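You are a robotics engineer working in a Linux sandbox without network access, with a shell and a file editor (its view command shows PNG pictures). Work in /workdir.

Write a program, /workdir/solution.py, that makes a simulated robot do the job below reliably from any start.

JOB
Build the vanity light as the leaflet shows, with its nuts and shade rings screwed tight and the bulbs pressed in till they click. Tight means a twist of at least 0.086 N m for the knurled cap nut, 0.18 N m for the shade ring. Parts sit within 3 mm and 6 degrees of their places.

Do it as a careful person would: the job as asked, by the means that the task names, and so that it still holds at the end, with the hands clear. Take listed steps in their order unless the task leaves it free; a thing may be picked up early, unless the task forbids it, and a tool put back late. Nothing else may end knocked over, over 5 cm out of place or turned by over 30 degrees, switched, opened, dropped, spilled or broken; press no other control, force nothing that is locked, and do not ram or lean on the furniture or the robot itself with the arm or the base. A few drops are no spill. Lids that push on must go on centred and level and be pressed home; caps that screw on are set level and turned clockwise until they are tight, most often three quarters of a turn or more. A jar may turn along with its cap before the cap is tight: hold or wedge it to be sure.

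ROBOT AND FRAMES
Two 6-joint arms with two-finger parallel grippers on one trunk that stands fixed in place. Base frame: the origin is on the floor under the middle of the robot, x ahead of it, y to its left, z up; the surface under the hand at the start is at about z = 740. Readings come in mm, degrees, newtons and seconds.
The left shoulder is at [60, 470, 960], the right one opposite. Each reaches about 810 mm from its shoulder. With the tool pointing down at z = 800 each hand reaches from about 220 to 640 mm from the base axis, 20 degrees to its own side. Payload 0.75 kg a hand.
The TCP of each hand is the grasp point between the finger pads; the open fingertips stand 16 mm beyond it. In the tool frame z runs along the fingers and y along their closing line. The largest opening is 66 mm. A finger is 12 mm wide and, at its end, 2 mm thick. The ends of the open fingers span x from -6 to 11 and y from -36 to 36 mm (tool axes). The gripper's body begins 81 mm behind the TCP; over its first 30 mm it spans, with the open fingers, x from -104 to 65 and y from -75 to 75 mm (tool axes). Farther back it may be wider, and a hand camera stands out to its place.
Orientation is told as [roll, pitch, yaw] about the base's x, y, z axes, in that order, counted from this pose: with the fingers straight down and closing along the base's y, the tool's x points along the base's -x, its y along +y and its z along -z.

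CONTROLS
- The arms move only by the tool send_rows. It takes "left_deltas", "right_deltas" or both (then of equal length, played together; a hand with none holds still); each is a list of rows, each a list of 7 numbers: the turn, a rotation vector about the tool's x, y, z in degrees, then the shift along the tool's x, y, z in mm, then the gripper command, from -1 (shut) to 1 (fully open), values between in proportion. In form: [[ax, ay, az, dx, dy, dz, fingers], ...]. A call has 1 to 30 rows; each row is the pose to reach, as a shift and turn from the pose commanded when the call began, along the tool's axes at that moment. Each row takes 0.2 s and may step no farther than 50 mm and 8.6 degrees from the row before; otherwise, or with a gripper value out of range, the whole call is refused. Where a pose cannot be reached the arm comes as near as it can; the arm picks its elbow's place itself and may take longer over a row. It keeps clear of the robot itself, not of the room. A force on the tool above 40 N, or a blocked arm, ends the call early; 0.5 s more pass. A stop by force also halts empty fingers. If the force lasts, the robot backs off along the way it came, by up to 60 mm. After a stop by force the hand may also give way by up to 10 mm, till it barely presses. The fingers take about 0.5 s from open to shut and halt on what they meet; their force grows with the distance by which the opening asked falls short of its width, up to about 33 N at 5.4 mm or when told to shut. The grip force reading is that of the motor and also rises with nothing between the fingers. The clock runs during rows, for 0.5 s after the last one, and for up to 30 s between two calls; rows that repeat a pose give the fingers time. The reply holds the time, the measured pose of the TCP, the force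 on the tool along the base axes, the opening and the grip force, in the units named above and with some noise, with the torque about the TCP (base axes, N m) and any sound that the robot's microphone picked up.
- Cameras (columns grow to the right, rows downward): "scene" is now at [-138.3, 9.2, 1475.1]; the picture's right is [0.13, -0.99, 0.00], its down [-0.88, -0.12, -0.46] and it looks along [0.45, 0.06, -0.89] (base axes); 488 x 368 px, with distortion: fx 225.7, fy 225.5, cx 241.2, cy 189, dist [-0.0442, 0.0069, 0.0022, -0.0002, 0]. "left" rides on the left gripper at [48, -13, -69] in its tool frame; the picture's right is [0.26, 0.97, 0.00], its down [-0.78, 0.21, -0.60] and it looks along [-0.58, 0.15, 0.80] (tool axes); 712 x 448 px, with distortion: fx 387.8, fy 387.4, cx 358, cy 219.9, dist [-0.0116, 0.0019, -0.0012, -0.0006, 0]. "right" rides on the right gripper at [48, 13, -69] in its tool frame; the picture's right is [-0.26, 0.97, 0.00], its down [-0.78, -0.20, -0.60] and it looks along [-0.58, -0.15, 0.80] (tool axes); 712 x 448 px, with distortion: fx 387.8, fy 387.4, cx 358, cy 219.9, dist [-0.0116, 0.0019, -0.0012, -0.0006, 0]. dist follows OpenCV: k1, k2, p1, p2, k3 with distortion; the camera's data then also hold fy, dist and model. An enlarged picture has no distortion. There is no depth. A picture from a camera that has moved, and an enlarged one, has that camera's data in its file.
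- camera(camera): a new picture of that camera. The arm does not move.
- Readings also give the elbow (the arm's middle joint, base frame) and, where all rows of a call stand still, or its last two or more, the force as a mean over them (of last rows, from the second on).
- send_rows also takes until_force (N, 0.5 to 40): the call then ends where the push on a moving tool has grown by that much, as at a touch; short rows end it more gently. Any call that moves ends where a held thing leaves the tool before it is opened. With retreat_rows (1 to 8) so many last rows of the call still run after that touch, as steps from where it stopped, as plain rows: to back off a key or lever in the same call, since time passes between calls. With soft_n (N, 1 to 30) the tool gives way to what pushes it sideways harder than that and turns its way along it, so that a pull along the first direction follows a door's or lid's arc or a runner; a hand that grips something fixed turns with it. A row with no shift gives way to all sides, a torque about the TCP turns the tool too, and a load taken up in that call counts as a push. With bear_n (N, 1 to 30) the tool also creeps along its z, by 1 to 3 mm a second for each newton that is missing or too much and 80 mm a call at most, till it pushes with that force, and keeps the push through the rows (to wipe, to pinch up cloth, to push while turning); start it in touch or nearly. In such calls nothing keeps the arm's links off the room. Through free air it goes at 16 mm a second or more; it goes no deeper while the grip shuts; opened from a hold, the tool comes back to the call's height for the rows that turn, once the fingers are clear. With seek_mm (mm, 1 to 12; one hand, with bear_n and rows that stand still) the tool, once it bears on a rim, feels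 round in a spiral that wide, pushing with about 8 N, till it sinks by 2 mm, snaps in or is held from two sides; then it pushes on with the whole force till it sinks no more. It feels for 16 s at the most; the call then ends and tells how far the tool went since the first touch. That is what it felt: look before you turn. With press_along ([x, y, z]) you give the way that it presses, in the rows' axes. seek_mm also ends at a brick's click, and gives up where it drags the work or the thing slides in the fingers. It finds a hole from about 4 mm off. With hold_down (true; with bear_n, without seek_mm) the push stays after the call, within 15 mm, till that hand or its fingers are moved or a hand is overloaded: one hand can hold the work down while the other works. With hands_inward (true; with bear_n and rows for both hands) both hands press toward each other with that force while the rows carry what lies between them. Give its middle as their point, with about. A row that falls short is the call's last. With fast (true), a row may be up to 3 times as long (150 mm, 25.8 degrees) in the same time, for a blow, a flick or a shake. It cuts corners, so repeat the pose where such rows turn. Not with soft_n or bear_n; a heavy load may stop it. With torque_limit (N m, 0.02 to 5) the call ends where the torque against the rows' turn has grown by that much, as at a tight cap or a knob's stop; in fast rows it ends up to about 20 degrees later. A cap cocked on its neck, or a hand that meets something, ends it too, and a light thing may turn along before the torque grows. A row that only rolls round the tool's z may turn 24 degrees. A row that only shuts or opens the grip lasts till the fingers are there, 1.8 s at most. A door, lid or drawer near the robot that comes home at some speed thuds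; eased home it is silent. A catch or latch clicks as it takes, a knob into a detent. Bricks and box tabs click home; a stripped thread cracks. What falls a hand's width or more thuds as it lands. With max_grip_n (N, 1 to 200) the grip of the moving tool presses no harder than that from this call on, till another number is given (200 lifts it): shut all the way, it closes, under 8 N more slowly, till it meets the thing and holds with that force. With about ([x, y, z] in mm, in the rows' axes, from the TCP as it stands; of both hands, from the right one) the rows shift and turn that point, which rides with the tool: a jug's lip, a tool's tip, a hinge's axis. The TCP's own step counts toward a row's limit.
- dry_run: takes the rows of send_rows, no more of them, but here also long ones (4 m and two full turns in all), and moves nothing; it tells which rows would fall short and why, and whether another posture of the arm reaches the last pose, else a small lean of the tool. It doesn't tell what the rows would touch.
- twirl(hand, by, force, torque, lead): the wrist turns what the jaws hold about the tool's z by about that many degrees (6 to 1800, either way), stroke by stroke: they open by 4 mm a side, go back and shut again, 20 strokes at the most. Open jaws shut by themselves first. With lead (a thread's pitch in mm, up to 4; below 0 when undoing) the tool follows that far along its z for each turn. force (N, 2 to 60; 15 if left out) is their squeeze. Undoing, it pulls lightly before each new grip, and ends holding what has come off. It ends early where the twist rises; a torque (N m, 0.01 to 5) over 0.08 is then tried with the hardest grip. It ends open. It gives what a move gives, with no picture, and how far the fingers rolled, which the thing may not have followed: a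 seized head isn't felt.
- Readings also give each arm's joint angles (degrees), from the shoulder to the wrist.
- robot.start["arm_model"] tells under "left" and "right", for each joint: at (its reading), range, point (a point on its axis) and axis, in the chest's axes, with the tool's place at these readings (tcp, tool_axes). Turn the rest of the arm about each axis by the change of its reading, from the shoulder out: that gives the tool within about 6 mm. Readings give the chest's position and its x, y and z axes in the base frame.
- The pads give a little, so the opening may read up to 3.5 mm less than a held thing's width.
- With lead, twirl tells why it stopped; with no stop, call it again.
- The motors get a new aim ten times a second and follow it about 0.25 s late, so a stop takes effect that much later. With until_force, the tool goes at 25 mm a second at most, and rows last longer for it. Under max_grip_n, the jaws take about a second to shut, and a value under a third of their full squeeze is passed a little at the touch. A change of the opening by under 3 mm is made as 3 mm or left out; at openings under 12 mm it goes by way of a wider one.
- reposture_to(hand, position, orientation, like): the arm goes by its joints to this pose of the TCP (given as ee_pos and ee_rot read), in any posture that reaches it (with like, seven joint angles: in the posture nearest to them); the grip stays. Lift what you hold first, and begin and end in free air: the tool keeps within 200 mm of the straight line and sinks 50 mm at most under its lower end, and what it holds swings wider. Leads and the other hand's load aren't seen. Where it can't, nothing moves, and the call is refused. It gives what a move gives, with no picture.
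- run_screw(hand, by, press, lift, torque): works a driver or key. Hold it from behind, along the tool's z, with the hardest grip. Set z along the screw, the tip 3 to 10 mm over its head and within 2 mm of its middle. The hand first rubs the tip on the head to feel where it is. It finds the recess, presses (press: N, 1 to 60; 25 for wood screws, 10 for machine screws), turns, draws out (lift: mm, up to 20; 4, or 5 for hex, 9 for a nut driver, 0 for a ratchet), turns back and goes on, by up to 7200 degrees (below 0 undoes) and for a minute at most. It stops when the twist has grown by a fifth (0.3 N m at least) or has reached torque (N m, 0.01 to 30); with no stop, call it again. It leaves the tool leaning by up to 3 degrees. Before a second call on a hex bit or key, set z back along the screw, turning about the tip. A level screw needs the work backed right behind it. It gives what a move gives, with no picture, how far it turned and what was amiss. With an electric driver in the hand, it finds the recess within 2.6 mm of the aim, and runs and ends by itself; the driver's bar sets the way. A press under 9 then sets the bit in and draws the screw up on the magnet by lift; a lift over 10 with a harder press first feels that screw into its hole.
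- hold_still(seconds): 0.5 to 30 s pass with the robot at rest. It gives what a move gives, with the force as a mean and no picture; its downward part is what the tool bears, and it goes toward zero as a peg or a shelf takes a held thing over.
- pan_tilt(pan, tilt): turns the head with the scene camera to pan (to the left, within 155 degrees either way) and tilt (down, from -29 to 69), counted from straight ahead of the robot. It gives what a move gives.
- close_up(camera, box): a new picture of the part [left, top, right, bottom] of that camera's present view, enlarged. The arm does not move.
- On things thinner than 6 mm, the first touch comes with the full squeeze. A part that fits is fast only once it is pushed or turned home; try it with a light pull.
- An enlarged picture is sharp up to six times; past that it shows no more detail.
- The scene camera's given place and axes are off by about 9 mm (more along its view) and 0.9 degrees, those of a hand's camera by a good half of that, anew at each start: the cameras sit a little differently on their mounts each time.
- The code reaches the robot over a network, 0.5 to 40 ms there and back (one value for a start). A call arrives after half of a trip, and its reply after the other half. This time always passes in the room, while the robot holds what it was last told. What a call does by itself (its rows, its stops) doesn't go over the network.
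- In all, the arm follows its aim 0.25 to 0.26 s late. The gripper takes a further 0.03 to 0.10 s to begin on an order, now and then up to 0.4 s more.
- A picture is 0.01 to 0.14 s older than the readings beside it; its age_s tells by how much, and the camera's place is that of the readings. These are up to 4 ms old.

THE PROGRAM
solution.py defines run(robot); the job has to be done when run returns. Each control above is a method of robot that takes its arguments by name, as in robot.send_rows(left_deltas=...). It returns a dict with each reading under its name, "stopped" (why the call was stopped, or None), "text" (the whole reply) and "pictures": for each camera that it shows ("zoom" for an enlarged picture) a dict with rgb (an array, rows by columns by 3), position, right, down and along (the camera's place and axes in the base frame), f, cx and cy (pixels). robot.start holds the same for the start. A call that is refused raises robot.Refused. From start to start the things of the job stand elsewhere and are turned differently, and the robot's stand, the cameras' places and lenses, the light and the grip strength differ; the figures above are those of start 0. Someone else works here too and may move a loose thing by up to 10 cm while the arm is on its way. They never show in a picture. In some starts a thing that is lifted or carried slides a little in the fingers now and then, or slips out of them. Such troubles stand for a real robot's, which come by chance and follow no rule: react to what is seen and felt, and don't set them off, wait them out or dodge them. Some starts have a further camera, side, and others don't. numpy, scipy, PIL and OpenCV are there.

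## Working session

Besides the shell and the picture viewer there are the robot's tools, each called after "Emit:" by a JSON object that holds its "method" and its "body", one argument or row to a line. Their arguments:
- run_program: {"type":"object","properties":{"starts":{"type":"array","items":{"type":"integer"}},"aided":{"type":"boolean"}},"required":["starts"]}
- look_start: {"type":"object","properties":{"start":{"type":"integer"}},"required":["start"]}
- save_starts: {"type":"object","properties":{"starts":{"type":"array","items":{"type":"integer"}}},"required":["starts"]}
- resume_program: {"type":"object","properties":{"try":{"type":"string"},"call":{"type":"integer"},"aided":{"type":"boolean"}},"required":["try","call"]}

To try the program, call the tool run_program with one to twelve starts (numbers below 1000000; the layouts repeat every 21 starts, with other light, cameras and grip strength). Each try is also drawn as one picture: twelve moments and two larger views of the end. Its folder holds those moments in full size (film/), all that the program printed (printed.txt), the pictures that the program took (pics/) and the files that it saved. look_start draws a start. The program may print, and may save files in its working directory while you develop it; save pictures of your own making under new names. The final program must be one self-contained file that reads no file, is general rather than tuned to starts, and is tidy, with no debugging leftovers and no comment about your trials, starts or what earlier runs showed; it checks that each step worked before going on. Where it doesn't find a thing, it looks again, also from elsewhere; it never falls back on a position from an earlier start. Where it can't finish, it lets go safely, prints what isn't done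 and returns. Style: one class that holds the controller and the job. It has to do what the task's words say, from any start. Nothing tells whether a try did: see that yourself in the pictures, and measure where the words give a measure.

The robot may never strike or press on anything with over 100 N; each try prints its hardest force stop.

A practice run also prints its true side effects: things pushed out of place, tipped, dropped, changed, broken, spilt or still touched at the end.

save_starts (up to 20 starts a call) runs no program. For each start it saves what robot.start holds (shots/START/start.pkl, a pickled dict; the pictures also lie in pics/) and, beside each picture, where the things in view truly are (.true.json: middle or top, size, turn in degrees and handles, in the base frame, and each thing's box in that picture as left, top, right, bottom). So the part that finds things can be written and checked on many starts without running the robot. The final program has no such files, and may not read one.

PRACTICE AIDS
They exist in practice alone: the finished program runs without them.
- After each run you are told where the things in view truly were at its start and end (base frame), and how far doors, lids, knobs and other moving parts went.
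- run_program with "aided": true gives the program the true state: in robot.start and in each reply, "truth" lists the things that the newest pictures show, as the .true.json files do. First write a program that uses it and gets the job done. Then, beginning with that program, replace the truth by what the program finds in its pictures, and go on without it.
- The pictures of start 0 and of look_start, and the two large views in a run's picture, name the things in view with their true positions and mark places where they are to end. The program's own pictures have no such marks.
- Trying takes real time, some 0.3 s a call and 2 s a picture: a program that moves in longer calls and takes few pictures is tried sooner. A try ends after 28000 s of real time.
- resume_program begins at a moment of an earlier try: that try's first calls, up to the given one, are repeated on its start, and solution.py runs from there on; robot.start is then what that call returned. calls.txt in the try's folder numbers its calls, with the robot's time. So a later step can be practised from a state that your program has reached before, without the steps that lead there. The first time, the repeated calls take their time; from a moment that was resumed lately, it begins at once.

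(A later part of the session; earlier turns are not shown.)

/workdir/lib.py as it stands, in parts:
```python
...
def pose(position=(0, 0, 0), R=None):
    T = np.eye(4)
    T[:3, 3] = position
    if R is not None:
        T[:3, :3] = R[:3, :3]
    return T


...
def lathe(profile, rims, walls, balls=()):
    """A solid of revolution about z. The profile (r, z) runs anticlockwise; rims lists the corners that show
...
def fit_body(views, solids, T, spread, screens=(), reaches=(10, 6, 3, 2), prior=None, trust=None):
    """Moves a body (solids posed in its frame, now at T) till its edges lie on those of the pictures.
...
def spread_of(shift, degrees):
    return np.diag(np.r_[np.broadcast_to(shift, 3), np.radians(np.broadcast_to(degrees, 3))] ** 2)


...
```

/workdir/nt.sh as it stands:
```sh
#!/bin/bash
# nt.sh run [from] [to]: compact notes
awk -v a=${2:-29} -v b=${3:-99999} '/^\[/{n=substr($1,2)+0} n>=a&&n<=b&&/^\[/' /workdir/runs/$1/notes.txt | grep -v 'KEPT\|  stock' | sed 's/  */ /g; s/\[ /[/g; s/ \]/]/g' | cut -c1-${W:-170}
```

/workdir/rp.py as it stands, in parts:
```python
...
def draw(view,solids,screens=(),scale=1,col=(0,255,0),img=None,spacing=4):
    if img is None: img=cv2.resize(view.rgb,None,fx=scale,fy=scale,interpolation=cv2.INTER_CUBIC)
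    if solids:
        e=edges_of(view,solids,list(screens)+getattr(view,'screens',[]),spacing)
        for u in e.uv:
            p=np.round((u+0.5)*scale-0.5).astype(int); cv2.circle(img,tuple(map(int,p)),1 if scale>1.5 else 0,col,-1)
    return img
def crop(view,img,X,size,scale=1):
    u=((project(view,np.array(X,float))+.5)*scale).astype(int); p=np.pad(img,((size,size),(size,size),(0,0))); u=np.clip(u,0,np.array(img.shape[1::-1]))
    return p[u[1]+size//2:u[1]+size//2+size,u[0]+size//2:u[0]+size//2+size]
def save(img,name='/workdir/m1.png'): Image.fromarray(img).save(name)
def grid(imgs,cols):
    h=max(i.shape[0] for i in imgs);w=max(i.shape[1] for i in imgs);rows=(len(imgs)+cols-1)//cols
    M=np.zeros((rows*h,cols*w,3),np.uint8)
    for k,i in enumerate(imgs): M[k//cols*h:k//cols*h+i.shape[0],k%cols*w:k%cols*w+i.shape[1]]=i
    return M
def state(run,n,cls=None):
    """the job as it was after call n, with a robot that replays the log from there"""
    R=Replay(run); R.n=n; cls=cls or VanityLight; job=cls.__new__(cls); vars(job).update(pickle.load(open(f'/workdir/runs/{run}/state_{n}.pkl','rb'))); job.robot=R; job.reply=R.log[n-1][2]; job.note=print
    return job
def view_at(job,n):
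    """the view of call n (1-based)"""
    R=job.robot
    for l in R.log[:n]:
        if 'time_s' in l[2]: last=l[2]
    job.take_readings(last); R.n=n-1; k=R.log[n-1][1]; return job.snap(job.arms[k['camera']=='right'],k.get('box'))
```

```bash
cd /workdir && for r in 017_start1 017_start10 017_start4 017_start7; do echo == $r; head -c 2600 runs/$r/notes.txt | cut -c1-170 | sed 's/  */ /g' | head -26; done; grep -n "def main" -A48 runs/017_start1/solution.py | cut -c1-220 | head -70
```

```text
== 017_start1
[28 8.1] mount 0.86
[28 8.1] mount 0.81
[28 8.1] calib 0.84 n417 chi 2 [ 0.65 -18.94 -1.19 3.06 0.11 -0. ] fixture [ 0.28 -28.52 -0.17]
[28 8.1] calib 0.86 n184 chi 4 [-4.98 -2.23 1.18 2.66 3.48 2.5 ] fixture [1.53 0.21 0.81]
[28 8.1] calib 0.78 n141 chi 0 [ 2.07 -1.39 0.5 0.13 0.25 0.15] fixture [ 0.45 -0.76 -0.16]
[28 8.1] fixture hidden
[28 8.1] fixture hidden
[28 8.1] fixture hidden
[28 8.1] stock shade [377. 469. 769.] 0.89 0.91 tilt 1 
[28 8.1] stock shade [ 569. -185. 770.] 0.86 0.86 tilt 1 
[28 8.1] stock shade [546. 469. 768.] 0.82 0.82 tilt 1 
[28 8.1] stock bar [324. 124. 762.] 0.79 0.84 tilt 0 
[28 8.1] stock cup [ 286. -150. 754.] 0.84 0.85 tilt 19 
[28 8.1] stock cup [ 343. -286. 758.] 0.83 0.85 tilt 0 
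[28 8.1] stock cup [ 451. -145. 758.] 0.83 0.84 tilt 0 
[28 8.1] stock ring [582. 19. 760.] 0.83 0.84 tilt 0 
[28 8.1] stock ring [599. 82. 759.] 0.82 0.83 tilt 0 
[28 8.1] stock ring [583. -61. 759.] 0.81 0.82 tilt 0 
[28 8.1] stock gasket [582. 348. 758.] 0.76 0.76 tilt 0 
[28 8.1] stock gasket [581. 269. 759.] 0.76 0.76 tilt 0 
[28 8.1] stock gasket [583. 189. 758.] 0.75 0.76 tilt 0 
[28 8.1] stock bulb [575. 739. 759.] 0.80 0.80 tilt 75 
[28 8.1] stock bulb [458. 681. 759.] 0.72 0.80 tilt 77 
[28 8.1] stock bulb [679. 428. 759.] 0.70 0.74 tilt 77 
[28 8.1] stock nut [ 385. -400. 750.] 0.89 0.90 tilt 0 
[28 8.1] stock nut [ 447. -209. 759.] 0.88 0.90 tilt 0 
== 017_start10
[28 8.5] mount 0.64
[28 8.5] mount 0.82
[28 8.5] calib 0.85 n425 chi 1 [ 7.56 -5.05 -7.86 0.82 1.23 0. ] fixture [ 9.87 -3.82 0.07]
[28 8.5] calib 0.74 n355 chi 3 [11.58 -3.5 -2.22 -0.04 0.2 -0.04] fixture [ 6.16 -13.76 -2.64]
[28 8.5] fixture hidden
[28 8.5] fixture hidden
[28 8.5] fixture hidden
[28 8.5] fixture hidden
[31 14.8] calib 0.77 n498 chi 2 [-11.1 -8.05 2.16 0.32 1.65 -2.67] fixture [-3.46 -7.73 -1. ]
[31 14.8] stock shade [324. 752. 764.] 0.90 0.92 tilt 8 
[31 14.8] stock shade [548. 574. 769.] 0.82 0.82 tilt 1 
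[31 14.8] stock shade [631. -85. 769.] 0.78 0.80 tilt 13 
[31 14.8] stock bar [333. 251. 759.] 0.76 0.80 tilt 1 
[31 14.8] stock cup [512. -92. 757.] 0.77 0.79 tilt 0 
[31 14.8] stock ring [579. 108. 758.] 0.76 0.77 tilt 0 
[31 14.8] stock gasket [582. 374. 758.] 0.75 0.76 tilt 0 
[31 14.8] stock cup [ 353. -143. 757.] 0.75 0.76 tilt 0 
[31 14.8] stock gasket [581. 454. 759.] 0.74 0.75 tilt 0 
[31 14.8] stock ring [355. -5. 759.] 0.74 0.80 tilt 1 
[31 14.8] stock cup [427. -41. 757.] 0.72 0.74 tilt 0 
[31 14.8] stock ring [641. 173. 754.] 0.72 0.72 tilt 24 
[31 14.8] stock gasket [582. 293. 757.] 0.69 0.77 tilt 1 
[31 14.8] stock bulb [393. 557. 768.] 0.75 0.77 tilt 74 
[31 14.8] stock bulb [705. 576. 759.] 0.70 0.73 tilt 74 
[31 14.8] stock bulb [278. 515. 760.] 0.63 0.84 tilt 89 
[31 14.8] stock nut [ 436. -313. 750.] 0.80 0.82 tilt 0 
== 017_start4
[28 8.1] mount 0.81
[28 8.1] mount 0.78
[28 8.1] calib 0.86 n406 chi 1 [14.82 -1.07 0.31 0.17 2.39 -0. ] fixture [22.06 -1.15 0.17]
[28 8.1] calib 0.79 n224 chi 1 [-0.74 -6.47 -4.02 0.25 -0.1 -0.91] fixture [-1.25 -5.39 -0.48]
[28 8.1] calib 0.79 n110 chi 1 [-5.37 -0.99 0.94 0.1 0.27 0.18] fixture [-1.69 0.61 0.71]
[28 8.1] fixture hidden
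[28 8.1] fixture hidden
[28 8.1] fixture hidden
[28 8.1] stock shade [360. 504. 769.] 0.91 0.93 tilt 1 
[28 8.1] stock shade [543. 471. 770.] 0.85 0.85 tilt 1 
[28 8.1] stock bar [330. 148. 760.] 0.82 0.83 tilt 0 
[28 8.1] stock shade [ 600. -236. 770.] 0.81 0.82 tilt 2 
[28 8.1] stock ring [539. 98. 759.] 0.80 0.82 tilt 0 
[28 8.1] stock ring [574. 11. 758.] 0.77 0.81 tilt 1 
[28 8.1] stock gasket [579. 351. 758.] 0.76 0.76 tilt 0 
[28 8.1] stock cup [ 422. -144. 757.] 0.75 0.76 tilt 0 
[28 8.1] stock gasket [578. 191. 758.] 0.75 0.75 tilt 0 
[28 8.1] stock gasket [578. 270. 759.] 0.75 0.75 tilt 0 
[28 8.1] stock cup [ 297. -164. 758.] 0.74 0.83 tilt 19 
[28 8.1] stock cup [ 366. -297. 759.] 0.72 0.72 tilt 1 
[28 8.1] stock ring [577. -60. 758.] 0.71 0.76 tilt 1 
[28 8.1] stock bulb [421. 660. 760.] 0.82 0.83 tilt 74 
[28 8.1] stock bulb [620. 587. 760.] 0.75 0.77 tilt 73 
[28 8.1] stock bulb [557. 718. 759.] 0.70 0.70 tilt 75 
[28 8.1] stock nut [ 481. -211. 759.] 0.79 0.80 tilt 1 
[28 8.1] stock nut [642. -62. 748.] 0.69 0.69 tilt 88 
== 017_start7
[28 8.2] mount 0.83
[28 8.2] mount 0.85
[28 8.2] calib 0.89 n319 chi 1 [11.07 -1.41 2.23 0.23 1.79 -0. ] fixture [17.13 -2.21 -0.3 ]
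[28 8.2] calib 0.87 n280 chi 5 [-21. -0.58 4.5 -1.89 4.6 2.02] fixture [-5.04 7.02 1.28]
[28 8.2] calib 0.84 n192 chi 2 [ 4.49 -3.59 -2.27 0.54 0.15 0.34] fixture [1.63 1.56 0.75]
[28 8.2] fixture hidden
[28 8.2] fixture hidden
[28 8.2] fixture hidden
[28 8.2] stock shade [372. 378. 767.] 0.92 0.93 tilt 2 
[28 8.2] stock shade [539. 377. 768.] 0.86 0.86 tilt 1 
[28 8.2] stock shade [ 566. -339. 769.] 0.85 0.85 tilt 1 
[28 8.2] stock bar [333. 52. 760.] 0.82 0.89 tilt 0 
[28 8.2] stock ring [592. -96. 759.] 0.83 0.85 tilt 0 
[28 8.2] stock cup [ 427. -239. 757.] 0.83 0.85 tilt 0 
[28 8.2] stock ring [ 552. -213. 759.] 0.81 0.82 tilt 0 
[28 8.2] stock cup [ 336. -230. 758.] 0.80 0.81 tilt 1 
[28 8.2] stock cup [ 347. -387. 758.] 0.80 0.81 tilt 1 
[28 8.2] stock ring [ 649. -174. 755.] 0.78 0.79 tilt 16 
[28 8.2] stock gasket [579. 255. 759.] 0.78 0.78 tilt 0 
[28 8.2] stock gasket [578. 96. 760.] 0.75 0.76 tilt 1 
[28 8.2] stock gasket [579. 176. 759.] 0.75 0.75 tilt 0 
[28 8.2] stock bulb [633. 495. 761.] 0.80 0.80 tilt 77 
[28 8.2] stock bulb [696. 401. 759.] 0.75 0.76 tilt 76 
[28 8.2] stock nut [ 268. -344. 749.] 0.92 0.93 tilt 9 
[28 8.2] stock nut [ 418. -301. 759.] 0.85 0.88 tilt 0 
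[28 8.2] TRIAL across -4 15 0
1668:    def main(self):
1669-        self.survey()
1670-        arm=self.arms[0]
1671-        V={1:[('across',-4,3,0),('across',-4,8,0),('wall',-4,200,0)],4:[('across',-0.5,200,44.5),('across',-4,200,47),('wall',-4,8,0)],
1672-           7:[('across',-4,15,0),('wall',-4,15,0),('across',-0.5,3,0)],10:[('wall',-0.5,200,0),('across',-0.5,200,47),('across',-4,5,0)]}[self.number()]
1673-        for part,(how,h,force,ask),slot in zip(sorted(self.loose('gasket'),key=lambda p:p.T[1,3]),V,[s for s in self.slots if s.kind=='gasket']):
1674-          try:
1675-            self.note('TRIAL',how,h,force,ask)
1676-            bearing=math.atan2(*(part.T[:3,3]-arm.shoulder)[1::-1])
1677-            P=pose(part.T[:3,3],spins(2,bearing))
1678-            grip=pose([0,21*(how=='wall'),h])@across(0,[-5],(4.2,16))[0].T
1679-            opening=63 if how=='across' else 22
1680-            self.fly(arm,P@grip@pose([0,0,-60]),opening)
1681-            P=self.sight_part(arm,part,P); c=P[:3,3]; self.note('  foot z',c[2])
1682-            T=P@grip
1683-            self.go(arm,T@pose([0,0,-32]),T,pace=0.5); self.settle(arm,T,[3,0,16],1.2,tries=2)
1684-            if self.tool(arm)[2,3]-T[2,3]>1.2: self.go(arm,T,pace=0.2)
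1685-            self.tr('down',arm,c)
1686-            self.grip(arm,ask,max_grip_n=force); self.tr('shut',arm,c)
1687-            self.follow((arm,[(None,None)]*5)); self.snap(arm); self.tr('wait',arm,c)
1688-            held=inverse(self.tool(arm))@P; T=self.tool(arm)
1689-            for z in (4,8,22):
1690-                self.go(arm,shifted(T,UP*z),pace=0.03 if z<10 else 0.3,free=False); self.tr('lift %d'%z,arm,c)
1691-            self.snap(arm)
1692-            if how=='across':
1693-                for g in (36,41,45,48.3):
1694-                    if g>arm.gap+2.5: self.grip(arm,g,max_grip_n=200,free=False); self.tr('open %.1f'%g,arm,c)
1695-            arm.held=Record(part=part,T=inverse(pose([0,21*(how=='wall'),1])@across(0,[-5],(4.2,16))[0].T),early=False,misses=0)
1696-            spun=pose(R=spins(2,math.atan2(*(carry(self.fixture,[0,slot.y,0])-arm.shoulder)[1::-1])))
1697-            at=lambda z:self.fixture@pose([0,slot.y,z],spun)@inverse(arm.held.T)
1698-            self.fly(arm,self.lookout(arm,at(84),slot)); view=self.snap(arm); self.sight_fixture(view); c=self.pose_of(part)[:3,3]; self.tr('over',arm,c)
1699-            self.sight_load(view)
1700-            hover=at(85); self.go(arm,shifted(hover,UP*12),hover,pace=0.6); self.settle(arm,hover,arm.held.T[:3,3],1.0); c=self.pose_of(part)[:3,3]; self.tr('hover',arm,c)
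1701-            self.go(arm,at(78),pace=0.2,free=False); self.note('  at',(inverse(self.fixture)@self.pose_of(part))[:3,3]); self.tr('low',arm,c); self.snap(arm)
1702-            arm.held=None; self.grip(arm,60 if how=='across' else 16,max_grip_n=200); self.tr('open',arm,c)
1703-            part.T,part.slot,slot.part,slot.done=pose([0,slot.y,34]),slot,part,True
1704-            self.let_go(arm,arm.opening); self.snap(arm); self.tr('left',arm,c)
1705-          except Hitch as e:
1706-            self.note('HITCH',e); arm.held=None; self.grip(arm,60,max_grip_n=200)
1707-
1708-
1709-import os, pickle, time, traceback
1710-class Logged:
1711-    """dev only: logs all calls (pictures without pixels: they lie in pics/)"""
1712-    def __init__(self, robot):
1713-        self.r=robot; self.start=robot.start; self.Refused=robot.Refused; self.log=[]; self.job=None; self.notes=open('notes.txt','w'); self.t=robot.start.get('time_s',0); self.n=0; self.t0=time.time()
1714-    def strip(self,r): return {**r,'pictures':{c:{a:b for a,b in p.items() if a!='rgb'} for c,p in r['pictures'].items()}}
1715-    def note(self,*a): print(f'[{self.n} {self.t:.1f}]',*a,file=self.notes,flush=True)
1716-    def __getattr__(self,n):
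```

```bash
cd /workdir && for r in 017_start1 017_start10 017_start4 017_start7; do echo == $r; awk '/TRIAL/{f=1} f' runs/$r/notes.txt | grep -v 'settle\|calib\|hidden\|KEPT\|TRUE\| part ' | sed 's/  */ /g; s/\[ /[/g' | cut -d' ' -f3- | cut -c1-125 | awk '/TRIAL/{p=($0~/across/)} p' | grep -v 'hover\| at \[\|load\|^low\|foot z'; done
```

```text
== 017_start1
TRIAL across -4 3 0
down tips z 755.1 gap 63.0 F 0.1 [573.0, 195.0, 759.0] tilt 0 [49.0, 49.0, 4.0]
shut tips z 755.0 gap 49.1 F 3.4 [573.0, 196.0, 760.0] tilt 1 [49.0, 49.0, 4.0]
wait tips z 755.0 gap 49.1 F 3.3 [573.0, 196.0, 760.0] tilt 1 [49.0, 49.0, 4.0]
lift 4 tips z 759.4 gap 48.9 F 5.0 [574.0, 196.0, 763.0] tilt 1 [49.0, 49.0, 4.0]
lift 8 tips z 764.2 gap 38.4 F 1.6 [573.0, 196.0, 765.0] tilt 0 [49.0, 49.0, 4.0]
lift 22 tips z 777.2 gap 34.0 F 3.8 [574.0, 197.0, 777.0] tilt 0 [49.0, 49.0, 4.0]
open 41.0 tips z 777.5 gap 41.2 F 0.0 [574.0, 196.0, 762.0] tilt 9 [49.0, 49.0, 4.0]
open 45.0 tips z 777.3 gap 45.1 F 0.1 [574.0, 196.0, 759.0] tilt 0 [49.0, 49.0, 4.0]
open 48.3 tips z 777.1 gap 48.1 F 0.1 [574.0, 196.0, 759.0] tilt 0 [49.0, 49.0, 4.0]
over tips z 879.5 gap 48.1 F 0.0 [574.0, 196.0, 759.0] tilt 0 [49.0, 49.0, 4.0]
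HITCH the gasket is not in the fingers
TRIAL across -4 8 0
HITCH the gasket is not where it was
== 017_start10
TRIAL across -0.5 200 47
down tips z 758.2 gap 62.9 F 0.1 [573.0, 375.0, 759.0] tilt 0 [49.0, 49.0, 4.0]
shut tips z 758.1 gap 48.8 F 8.7 [574.0, 376.0, 762.0] tilt 6 [49.0, 49.0, 4.0]
wait tips z 758.1 gap 48.8 F 9.2 [574.0, 376.0, 762.0] tilt 6 [49.0, 49.0, 4.0]
lift 4 tips z 758.8 gap 48.8 F 8.7 [573.0, 376.0, 763.0] tilt 6 [49.0, 49.0, 4.0]
lift 8 tips z 762.7 gap 48.8 F 8.2 [573.0, 376.0, 766.0] tilt 14 [49.0, 49.0, 4.0]
STOPPED send_rows stopped in row 2 (left hand): the held thing left the tool; the commanded pose is now the measured one
lift 22 tips z 780.8 gap 46.1 F 0.3 [577.0, 377.0, 782.0] tilt 21 [49.0, 49.0, 4.0]
over tips z 859.8 gap 46.1 F 0.6 [418.0, 220.0, 859.0] tilt 24 [49.0, 49.0, 4.0]
at [-0.39 0.5 77.02]
open tips z 825.7 gap 59.9 F 0.0 [384.0, 186.0, 762.0] tilt 152 [49.0, 49.0, 4.0]
left tips z 886.5 gap 59.9 F 0.0 [384.0, 186.0, 762.0] tilt 152 [49.0, 49.0, 4.0]
TRIAL across -4 5 0
down tips z 759.6 gap 62.9 F 0.0 [573.0, 455.0, 759.0] tilt 0 [49.0, 49.0, 4.0]
shut tips z 759.4 gap 56.2 F 5.6 [573.0, 456.0, 760.0] tilt 2 [49.0, 49.0, 4.0]
wait tips z 759.4 gap 56.0 F 5.1 [573.0, 456.0, 760.0] tilt 2 [49.0, 49.0, 4.0]
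lift 4 tips z 760.0 gap 48.8 F 5.5 [573.0, 456.0, 759.0] tilt 0 [49.0, 49.0, 4.0]
lift 8 tips z 763.5 gap 48.9 F 6.2 [574.0, 456.0, 763.0] tilt 1 [49.0, 49.0, 4.0]
STOPPED send_rows stopped in row 2 (left hand): the held thing left the tool; the commanded pose is now the measured one
lift 22 tips z 783.4 gap 22.1 F 0.0 [574.0, 461.0, 761.0] tilt 19 [49.0, 49.0, 4.0]
open 36.0 tips z 783.3 gap 36.1 F 0.1 [574.0, 461.0, 761.0] tilt 19 [49.0, 49.0, 4.0]
open 41.0 tips z 783.4 gap 41.1 F 0.0 [574.0, 461.0, 761.0] tilt 19 [49.0, 49.0, 4.0]
open 45.0 tips z 783.5 gap 45.1 F 0.1 [574.0, 461.0, 761.0] tilt 19 [49.0, 49.0, 4.0]
open 48.3 tips z 783.5 gap 48.1 F 0.0 [574.0, 461.0, 761.0] tilt 19 [49.0, 49.0, 4.0]
over tips z 857.6 gap 48.1 F 0.0 [573.0, 295.0, 759.0] tilt 0 [49.0, 49.0, 4.0]
HITCH the gasket is not in the fingers
real seconds 344
== 017_start4
TRIAL across -0.5 200 44.5
down tips z 755.3 gap 63.0 F 0.1 [573.0, 195.0, 759.0] tilt 0 [49.0, 49.0, 4.0]
shut tips z 755.0 gap 48.6 F 19.2 [573.0, 195.0, 759.0] tilt 1 [49.0, 49.0, 4.0]
wait tips z 755.0 gap 48.6 F 19.3 [573.0, 195.0, 759.0] tilt 1 [49.0, 49.0, 4.0]
lift 4 tips z 758.6 gap 48.6 F 19.9 [573.0, 196.0, 763.0] tilt 1 [49.0, 49.0, 4.0]
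STOPPED send_rows stopped in row 4 (left hand): the held thing left the tool; the commanded pose is now the measured one
lift 8 tips z 763.8 gap 43.0 F 1.1 [572.0, 196.0, 768.0] tilt 1 [49.0, 49.0, 4.0]
lift 22 tips z 793.1 gap 43.0 F 0.6 [579.0, 192.0, 797.0] tilt 3 [49.0, 49.0, 4.0]
open 48.3 tips z 794.5 gap 48.0 F 0.1 [579.0, 191.0, 761.0] tilt 23 [49.0, 49.0, 4.0]
over tips z 865.6 gap 48.0 F 0.2 [579.0, 191.0, 761.0] tilt 23 [49.0, 49.0, 4.0]
HITCH the gasket is not in the fingers
TRIAL across -4 200 47
down tips z 755.6 gap 63.0 F 0.0 [573.0, 275.0, 759.0] tilt 0 [49.0, 49.0, 4.0]
shut tips z 755.4 gap 49.8 F 15.9 [573.0, 275.0, 760.0] tilt 3 [49.0, 49.0, 4.0]
wait tips z 755.3 gap 49.8 F 15.9 [573.0, 275.0, 760.0] tilt 3 [49.0, 49.0, 4.0]
lift 4 tips z 756.3 gap 49.8 F 16.1 [572.0, 276.0, 761.0] tilt 4 [49.0, 49.0, 4.0]
STOPPED send_rows stopped in row 5 (left hand): the held thing left the tool; the commanded pose is now the measured one
lift 8 tips z 763.4 gap 45.4 F 0.8 [573.0, 275.0, 767.0] tilt 3 [49.0, 49.0, 4.0]
lift 22 tips z 791.6 gap 45.4 F 0.9 [581.0, 271.0, 795.0] tilt 1 [49.0, 49.0, 4.0]
open 48.3 tips z 794.8 gap 48.3 F 0.0 [581.0, 272.0, 761.0] tilt 23 [49.0, 49.0, 4.0]
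over tips z 859.6 gap 48.3 F 0.1 [579.0, 191.0, 761.0] tilt 23 [49.0, 49.0, 4.0]
HITCH the gasket is not in the fingers
== 017_start7
TRIAL across -4 15 0
> send_rows left hand out of reach, approached as far as the arm can: row 3 (row 3: joint 2 at its end (1 is at the shoulder)
down tips z 758.4 gap 62.9 F 0.0 [573.0, 95.0, 759.0] tilt 0 [49.0, 49.0, 4.0]
shut tips z 751.3 gap 40.0 F 15.5 [573.0, 94.0, 759.0] tilt 1 [49.0, 49.0, 4.0]
wait tips z 751.3 gap 40.0 F 15.5 [573.0, 94.0, 759.0] tilt 1 [49.0, 49.0, 4.0]
STOPPED send_rows stopped in row 5 (left hand): the held thing left the tool; the commanded pose is now the measured one
lift 4 tips z 772.3 gap 22.1 F 0.2 [575.0, 91.0, 762.0] tilt 13 [49.0, 49.0, 4.0]
lift 8 tips z 776.1 gap 0.0 F 15.5 [575.0, 91.0, 762.0] tilt 13 [49.0, 49.0, 4.0]
lift 22 tips z 786.8 gap 0.0 F 15.4 [575.0, 91.0, 762.0] tilt 13 [49.0, 49.0, 4.0]
open 36.0 tips z 789.4 gap 35.9 F 0.0 [575.0, 91.0, 762.0] tilt 13 [49.0, 49.0, 4.0]
open 41.0 tips z 788.1 gap 41.0 F 0.1 [575.0, 91.0, 762.0] tilt 13 [49.0, 49.0, 4.0]
open 45.0 tips z 778.6 gap 45.1 F 0.0 [575.0, 91.0, 762.0] tilt 13 [49.0, 49.0, 4.0]
open 48.3 tips z 784.4 gap 48.1 F 0.1 [575.0, 91.0, 762.0] tilt 13 [49.0, 49.0, 4.0]
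over tips z 856.4 gap 48.1 F 0.1 [575.0, 91.0, 762.0] tilt 13 [49.0, 49.0, 4.0]
HITCH the gasket is not in the fingers
TRIAL across -0.5 3 0
down tips z 757.4 gap 62.9 F 0.1 [573.0, 255.0, 759.0] tilt 0 [49.0, 49.0, 4.0]
shut tips z 757.2 gap 50.2 F 3.7 [573.0, 256.0, 760.0] tilt 2 [49.0, 49.0, 4.0]
wait tips z 757.3 gap 50.2 F 4.1 [573.0, 256.0, 760.0] tilt 2 [49.0, 49.0, 4.0]
lift 4 tips z 759.5 gap 49.1 F 3.6 [575.0, 255.0, 762.0] tilt 1 [49.0, 49.0, 4.0]
STOPPED send_rows stopped in row 5 (left hand): the held thing left the tool; the commanded pose is now the measured one
lift 8 tips z 767.3 gap 32.1 F 0.0 [574.0, 255.0, 759.0] tilt 0 [49.0, 49.0, 4.0]
lift 22 tips z 794.8 gap 17.3 F 0.0 [574.0, 255.0, 759.0] tilt 0 [49.0, 49.0, 4.0]
open 36.0 tips z 795.4 gap 36.2 F 0.1 [574.0, 255.0, 759.0] tilt 0 [49.0, 49.0, 4.0]
open 41.0 tips z 795.7 gap 41.3 F 0.0 [574.0, 255.0, 759.0] tilt 0 [49.0, 49.0, 4.0]
open 45.0 tips z 797.7 gap 45.1 F 0.1 [574.0, 255.0, 759.0] tilt 0 [49.0, 49.0, 4.0]
open 48.3 tips z 798.4 gap 48.3 F 0.1 [574.0, 255.0, 759.0] tilt 0 [49.0, 49.0, 4.0]
over tips z 860.7 gap 48.3 F 0.1 [573.0, 175.0, 759.0] tilt 0 [49.0, 49.0, 4.0]
HITCH the gasket is not in the fingers
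real seconds 323
```

```bash
cd /workdir && rm -f m1.png && cat > an50.py <<'E'
from rp import *
job=state('019_start31',287)
ims=[]
for run,k,n,pl in (('019_start31',287,289,[578,453,757]),('019_start31',358,360,[578,373,757]),('019_start31',358,360,[578,293,757]),('019_start30',281,283,[628,421,757]),('019_start30',340,342,[629,340,757]),('019_start22',None,None,None)):
    if k is None: continue
    job=state(run,k); v=view_at(job,n)
    img=cv2.resize(v.rgb,None,fx=3,fy=3,interpolation=cv2.INTER_CUBIC)
    ims.append(crop(v,img,pl,480,3))
save(grid(ims,3))
E
python3 an50.py
```

```text
(no output)
```

View /workdir/m1.png

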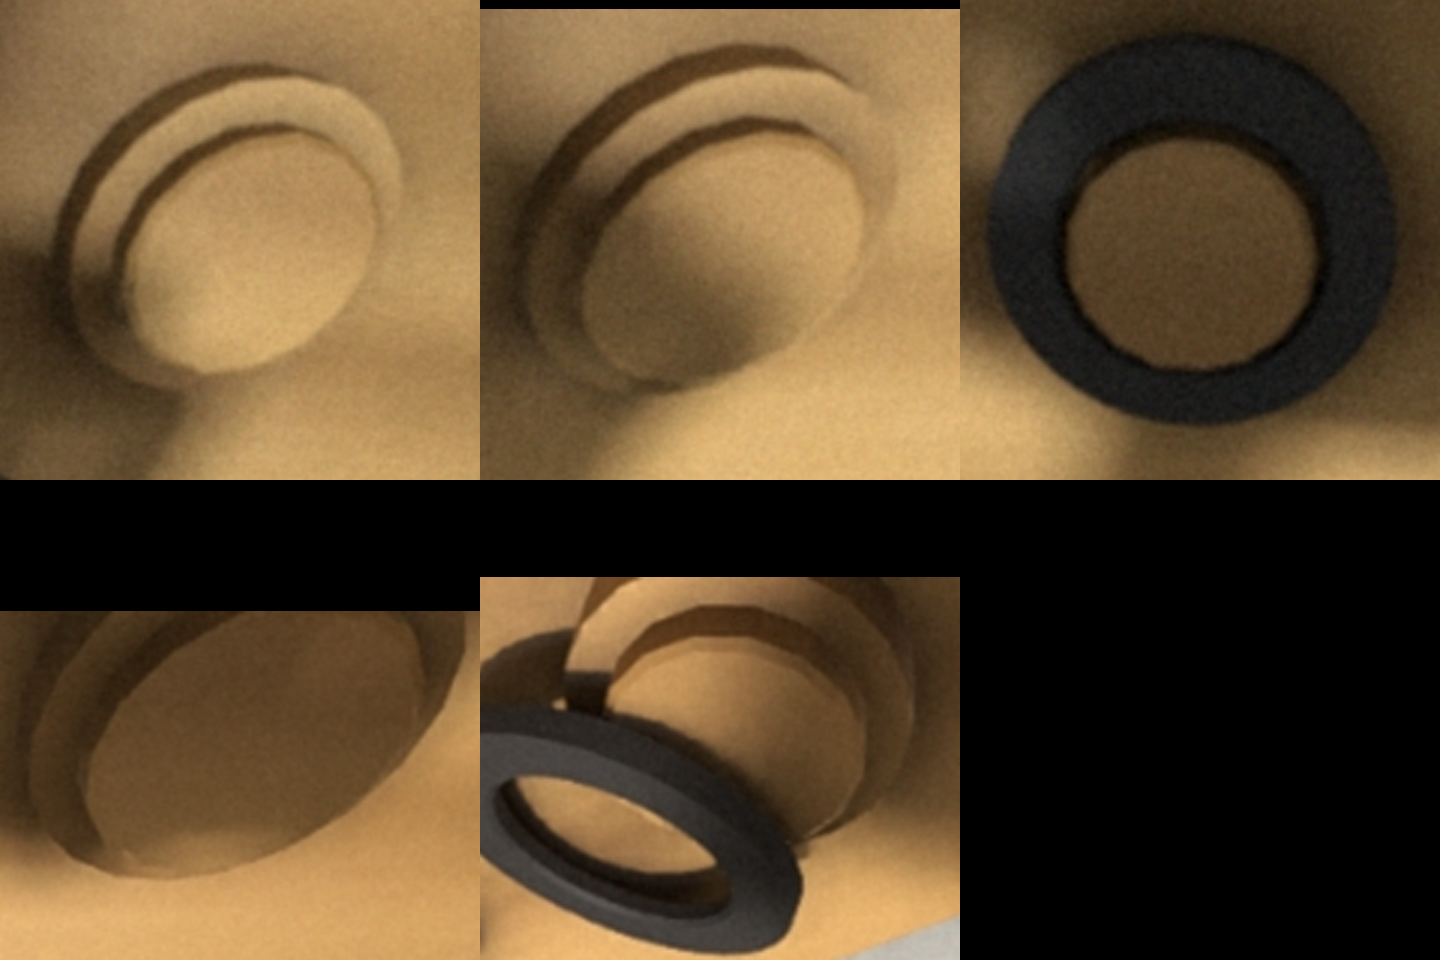

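```bash
cd /workdir && rm -f m1.png && cat > an51.py <<'E'
from rp import *
from scipy.optimize import minimize
def peg(R,H,r,h): return lathe([(0,0),(R,0),(R,H),(r,H),(r,h),(0,h)],[1,2,3,4],[1,3])
S=[]
for run,k,n,pl in (('019_start31',287,289,[578,453,749]),('019_start31',358,360,[578,373,749]),('019_start31',358,360,[578,453,749]),('019_start30',281,283,[628,421,749]),('019_start30',305,307,[629,421,749]),('019_start30',340,342,[629,340,749])):
    job=state(run,k); v=view_at(job,n); S.append((v,pose(pl)))
def score(p,upd=False):
    s=0;out=[]
    for i,(v,T) in enumerate(S):
        f=fit_body([v],[(peg(*p),pose())],T,spread_of([5,5,1.0],0.3),reaches=(8,4,2) if upd else (3,2),prior=pose([*T[:2,3],749]))
        if upd: S[i]=(v,f.T)
        s+=f.score*f.count; out.append((round(f.score,2),f.count,round(f.T[2,3],1)))
    return s/max(sum(o[1] for o in out),1),out
p=np.array([24.7,8,15.5,13])
print(score(p,True))
for it in range(3):
  for j,rng in enumerate((np.arange(21,26.1,.5),np.arange(5,11,1.),np.arange(14,17.6,.5),np.arange(10,20,1.))):
    sc=[]
    for x in rng:
        q=p.copy(); q[j]=x; sc.append(score(q)[0])
    p[j]=rng[np.argmax(sc)]
    if it==2: print(j,rng,np.round(sc,2))
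  print(p,score(p,True))
ims=[]
for v,T in S:
    ims.append(crop(v,draw(v,[(peg(*p),T)],scale=3),T[:3,3]+[0,0,8],480,3))
save(grid(ims,3))
E
python3 an51.py
```

```text
(0.3805213713907791, [(0.37, 189, np.float64(747.9)), (0.35, 184, np.float64(748.0)), (0.0, 0, np.float64(749.0)), (0.38, 127, np.float64(748.5)), (0.0, 0, np.float64(749.0)), (0.42, 170, np.float64(748.1))])
[21.   8.  15.5 13. ] (0.6094420909822466, [(0.63, 171, np.float64(746.2)), (0.58, 176, np.float64(745.8)), (0.0, 0, np.float64(749.0)), (0.6, 115, np.float64(746.9)), (0.0, 0, np.float64(749.0)), (0.62, 164, np.float64(746.4))])
[21.   8.  15.5 13. ] (0.6112725653239806, [(0.64, 171, np.float64(746.2)), (0.59, 176, np.float64(745.8)), (0.0, 0, np.float64(749.0)), (0.6, 115, np.float64(746.9)), (0.0, 0, np.float64(749.0)), (0.62, 164, np.float64(746.4))])
0 [21.  21.5 22.  22.5 23.  23.5 24.  24.5 25.  25.5 26. ] [0.61 0.44 0.38 0.4  0.39 0.38 0.4  0.39 0.37 0.35 0.35]
1 [ 5.  6.  7.  8.  9. 10.] [0.44 0.49 0.59 0.61 0.51 0.41]
2 [14.  14.5 15.  15.5 16.  16.5 17.  17.5] [0.41 0.43 0.48 0.61 0.61 0.44 0.39 0.4 ]
3 [10. 11. 12. 13. 14. 15. 16. 17. 18. 19.] [0.48 0.5  0.57 0.61 0.55 0.51 0.5  0.48 0.45 0.45]
[21.   8.  15.5 13. ] (0.611351177524081, [(0.64, 171, np.float64(746.2)), (0.59, 176, np.float64(745.8)), (0.0, 0, np.float64(749.0)), (0.6, 115, np.float64(746.8)), (0.0, 0, np.float64(749.0)), (0.62, 164, np.float64(746.4))])
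```

View /workdir/m1.png

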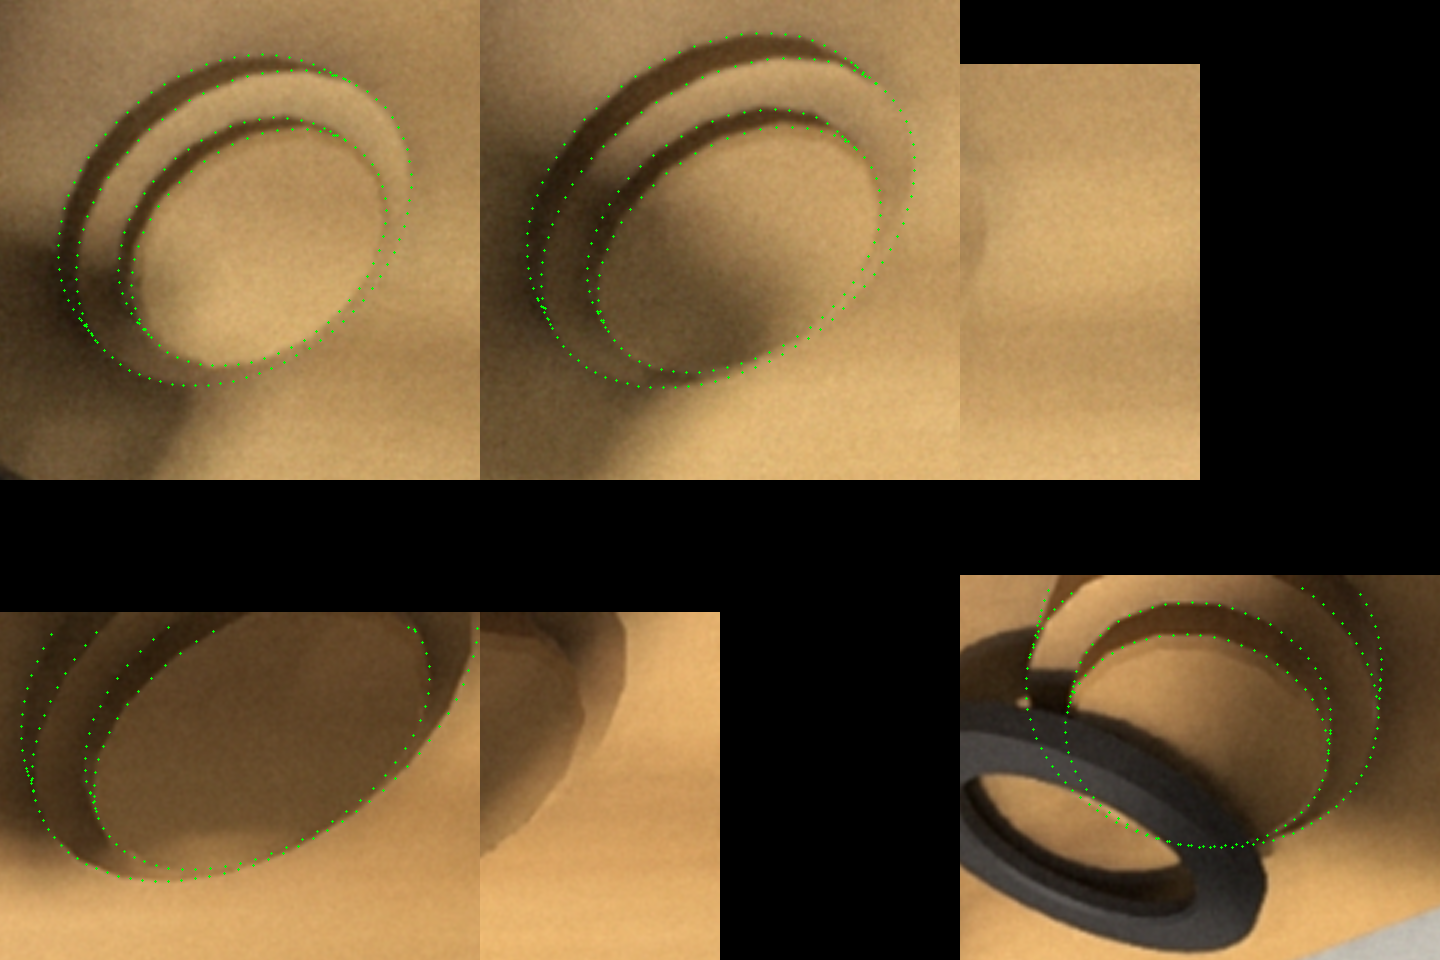

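```bash
cd /workdir; W=140 ./nt.sh 019_start32 30 | grep -v 'settle\|hidden\|calib' | cut -d' ' -f1,3- | awk '/PICK nut/{f=1} f' | head -70
```

```text
[48 PICK nut left cost 0.0 grip 0 [317.41 100.87 749.25] lean 0 d 450 q456 [0. 45. -5.] to 70.0
[50 part 0.71 0.71 n65 [-0.74 -0.91 1.56] axis [-0. 0.01 1.] z 750.8
[52 gap 16.8 high 0.2
[53 DELIVER nut cost 0.0 70.0 lean 0 d 383 q456 [0. 43. 3.]
[55 load 0.73 n54 [0.19 -0.06 0.48 0.35 0.12 -0.] at [4.33 -0.05 21.69] gap 16.8
[59 lower to 42.0: 47.2 [3.85 69.84] [-1.5, 0.6, 10.0]
[60 STOPPED send_rows stopped in row 3 (left hand): it sank and bears again, or is held from two sides; the commanded pose is now the 
[60 > send_rows the left tool went since the first touch: [-2.7, 0.1, -5.1]
[60 sought 42.1 [1.3 69.93]
[66 POST nut 70.0 left lean 0 d 378 q456 [1. 43. -160.]
[68 grip 17.2 [-0.63 0.21 47.93] twist 0.011 turned 0
[69 grip 17.2 [-0.58 -0.51 47.97] twist 0.000 turned 295
[71 grip 17.2 [-0.22 -0.08 48.22] twist -0.009 turned 295
[72 grip 16.5 [-0.02 -0.15 48.02] twist 0.060 turned 588
[74 grip 17.2 [0.55 -0.46 48.28] twist -0.009 turned 588
[75 grip 17.2 [-0.1 -0.1 48.21] twist 0.010 turned 882
[77 grip 16.8 [0.68 -0.48 48.76] twist -0.019 turned 882
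[78 grip 16.5 [0.32 -0.04 48.3] twist 0.101 turned 1175
[80 grip 17.2 [0.56 -0.24 48.67] twist -0.019 turned 1175
[81 grip 17.2 [0.34 0.11 48.28] twist 0.051 turned 1469
[83 grip 16.5 [1.34 -0.74 49.01] twist 0.010 turned 1469
[84 grip 16.8 [0.56 0.32 48.47] twist -0.051 turned 1763
[86 grip 17.2 [1.33 -0.91 49.12] twist 0.012 turned 1763
[87 grip 16.5 [1.1 0.22 48.73] twist -0.041 turned 2057
[89 grip 17.2 [1.98 -0.82 49.08] twist 0.050 turned 2057
[90 STOPPED send_rows stopped in row 15 (left hand): the torque grew by the amount asked; the commanded pose is now the measured one
[90 grip 16.8 [-0.27 -0.21 48.63] twist -0.100 turned 2196
[96 POST nut 70.0 left lean 0 d 383 q456 [1. 42. -25.]
[98 grip 16.5 [4.76 1.58 43.56] twist 0.010 turned 2196
[99 grip 16.2 [4.87 1.3 43.57] twist 0.160 turned 2196
[100 grip 16.2 [4.9 0.87 43.56] twist 0.210 turned 2196
[102 PICK nut left cost 2.0 grip 3 [445.75 12.84 748.86] lean 20 d 531 q456 [-15. 41. -136.] to -70.0
[104 part 0.64 0.64 n54 [-0.94 -4.49 -1.01] axis [0.02 0.01 1.] z 747.9
[106 gap 16.8 high 0.1
[107 DELIVER nut cost 0.7 -70.0 lean 20 d 495 q456 [1. 76. 2.]
[109 load 0.81 n82 [-3.58 0.89 -2.39 -2.91 -6.83 -1.38] at [-3.37 0.91 18.05] gap 16.5
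[112 lower to 42.0: 46.9 [0.18 -70.76] [-1.9, 2.1, 12.5]
[116 POST nut -70.0 left lean 0 d 421 q456 [1. 47. -160.]
[119 grip 4.3 [-1.88 1.62 48.33] twist 0.019 turned 0
[121 HITCH the fingers missed the nut on its post
[123 POST nut -70.0 left lean 0 d 421 q456 [1. 47. -160.]
[126 grip 4.3 [-1.38 1.54 47.75] twist -0.001 turned 0
[128 HITCH the fingers missed the nut on its post
[130 POST nut -70.0 left lean 0 d 421 q456 [1. 47. -160.]
[134 grip 4.3 [-1.25 0.89 47.35] twist 0.029 turned 0
[136 HITCH the fingers missed the nut on its post
[138 POST nut -70.0 left lean 0 d 420 q456 [1. 47. -160.]
[140 grip 4.3 [-0.45 0.67 48.23] twist -0.009 turned 0
[142 FORGET nut [436. 281.39 792.]
[142 TRUE [433.0, 303.0, 796.0] tilt 87 est-true [3. -21.6 6.]
[142 HITCH the fingers missed the nut on its post
[142 SEARCH nut [436. 281.39 792.] 0
[147 seat 0.11 0.12 n29 [-0.13 -0.53 38.6] tilt 0.1 want 38.0
[147 TRUE [433.0, 303.0, 796.0] tilt 87 est-true [3.2 -21.9 1.6]
[147 seat 0.07 0.09 n55 [0.34 -0.36 48.25] tilt 0.8 want 38.0
[147 TRUE [433.0, 303.0, 796.0] tilt 87 est-true [3.8 -21.8 11.3]
[147 seat 0.00 0.00 n0 [0. 0. 38.] tilt 0.0 want 38.0
[147 TRUE [433.0, 303.0, 796.0] tilt 87 est-true [3.3 -21.4 1.]
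[147 seat 0.00 0.00 n0 [0. 0. 38.] tilt 0.0 want 38.0
[147 TRUE [433.0, 303.0, 796.0] tilt 87 est-true [3.3 -21.4 1.]
[147 SEARCH nut [436. 281.39 792.] 0.7
[152 seat 0.08 0.09 n32 [0.15 0.09 49.19] tilt 0.2 want 38.0
[152 TRUE [433.0, 303.0, 796.0] tilt 87 est-true [3.4 -21.2 12.2]
[152 seat 0.12 0.13 n55 [1.29 4.6 42.2] tilt 5.2 want 38.0
[152 TRUE [433.0, 303.0, 796.0] tilt 87 est-true [4.3 -17.5 5.2]
[152 seat 0.00 0.00 n0 [0. 0. 38.] tilt 0.0 want 38.0
[152 TRUE [433.0, 303.0, 796.0] tilt 87 est-true [3.2 -21.2 1.]
[152 seat 0.00 0.00 n0 [0. 0. 38.] tilt 0.0 want 38.0
[152 TRUE [433.0, 303.0, 796.0] tilt 87 est-true [3.2 -21.2 1.]
[152 SEARCH nut [436. 281.39 792.] -0.7
```

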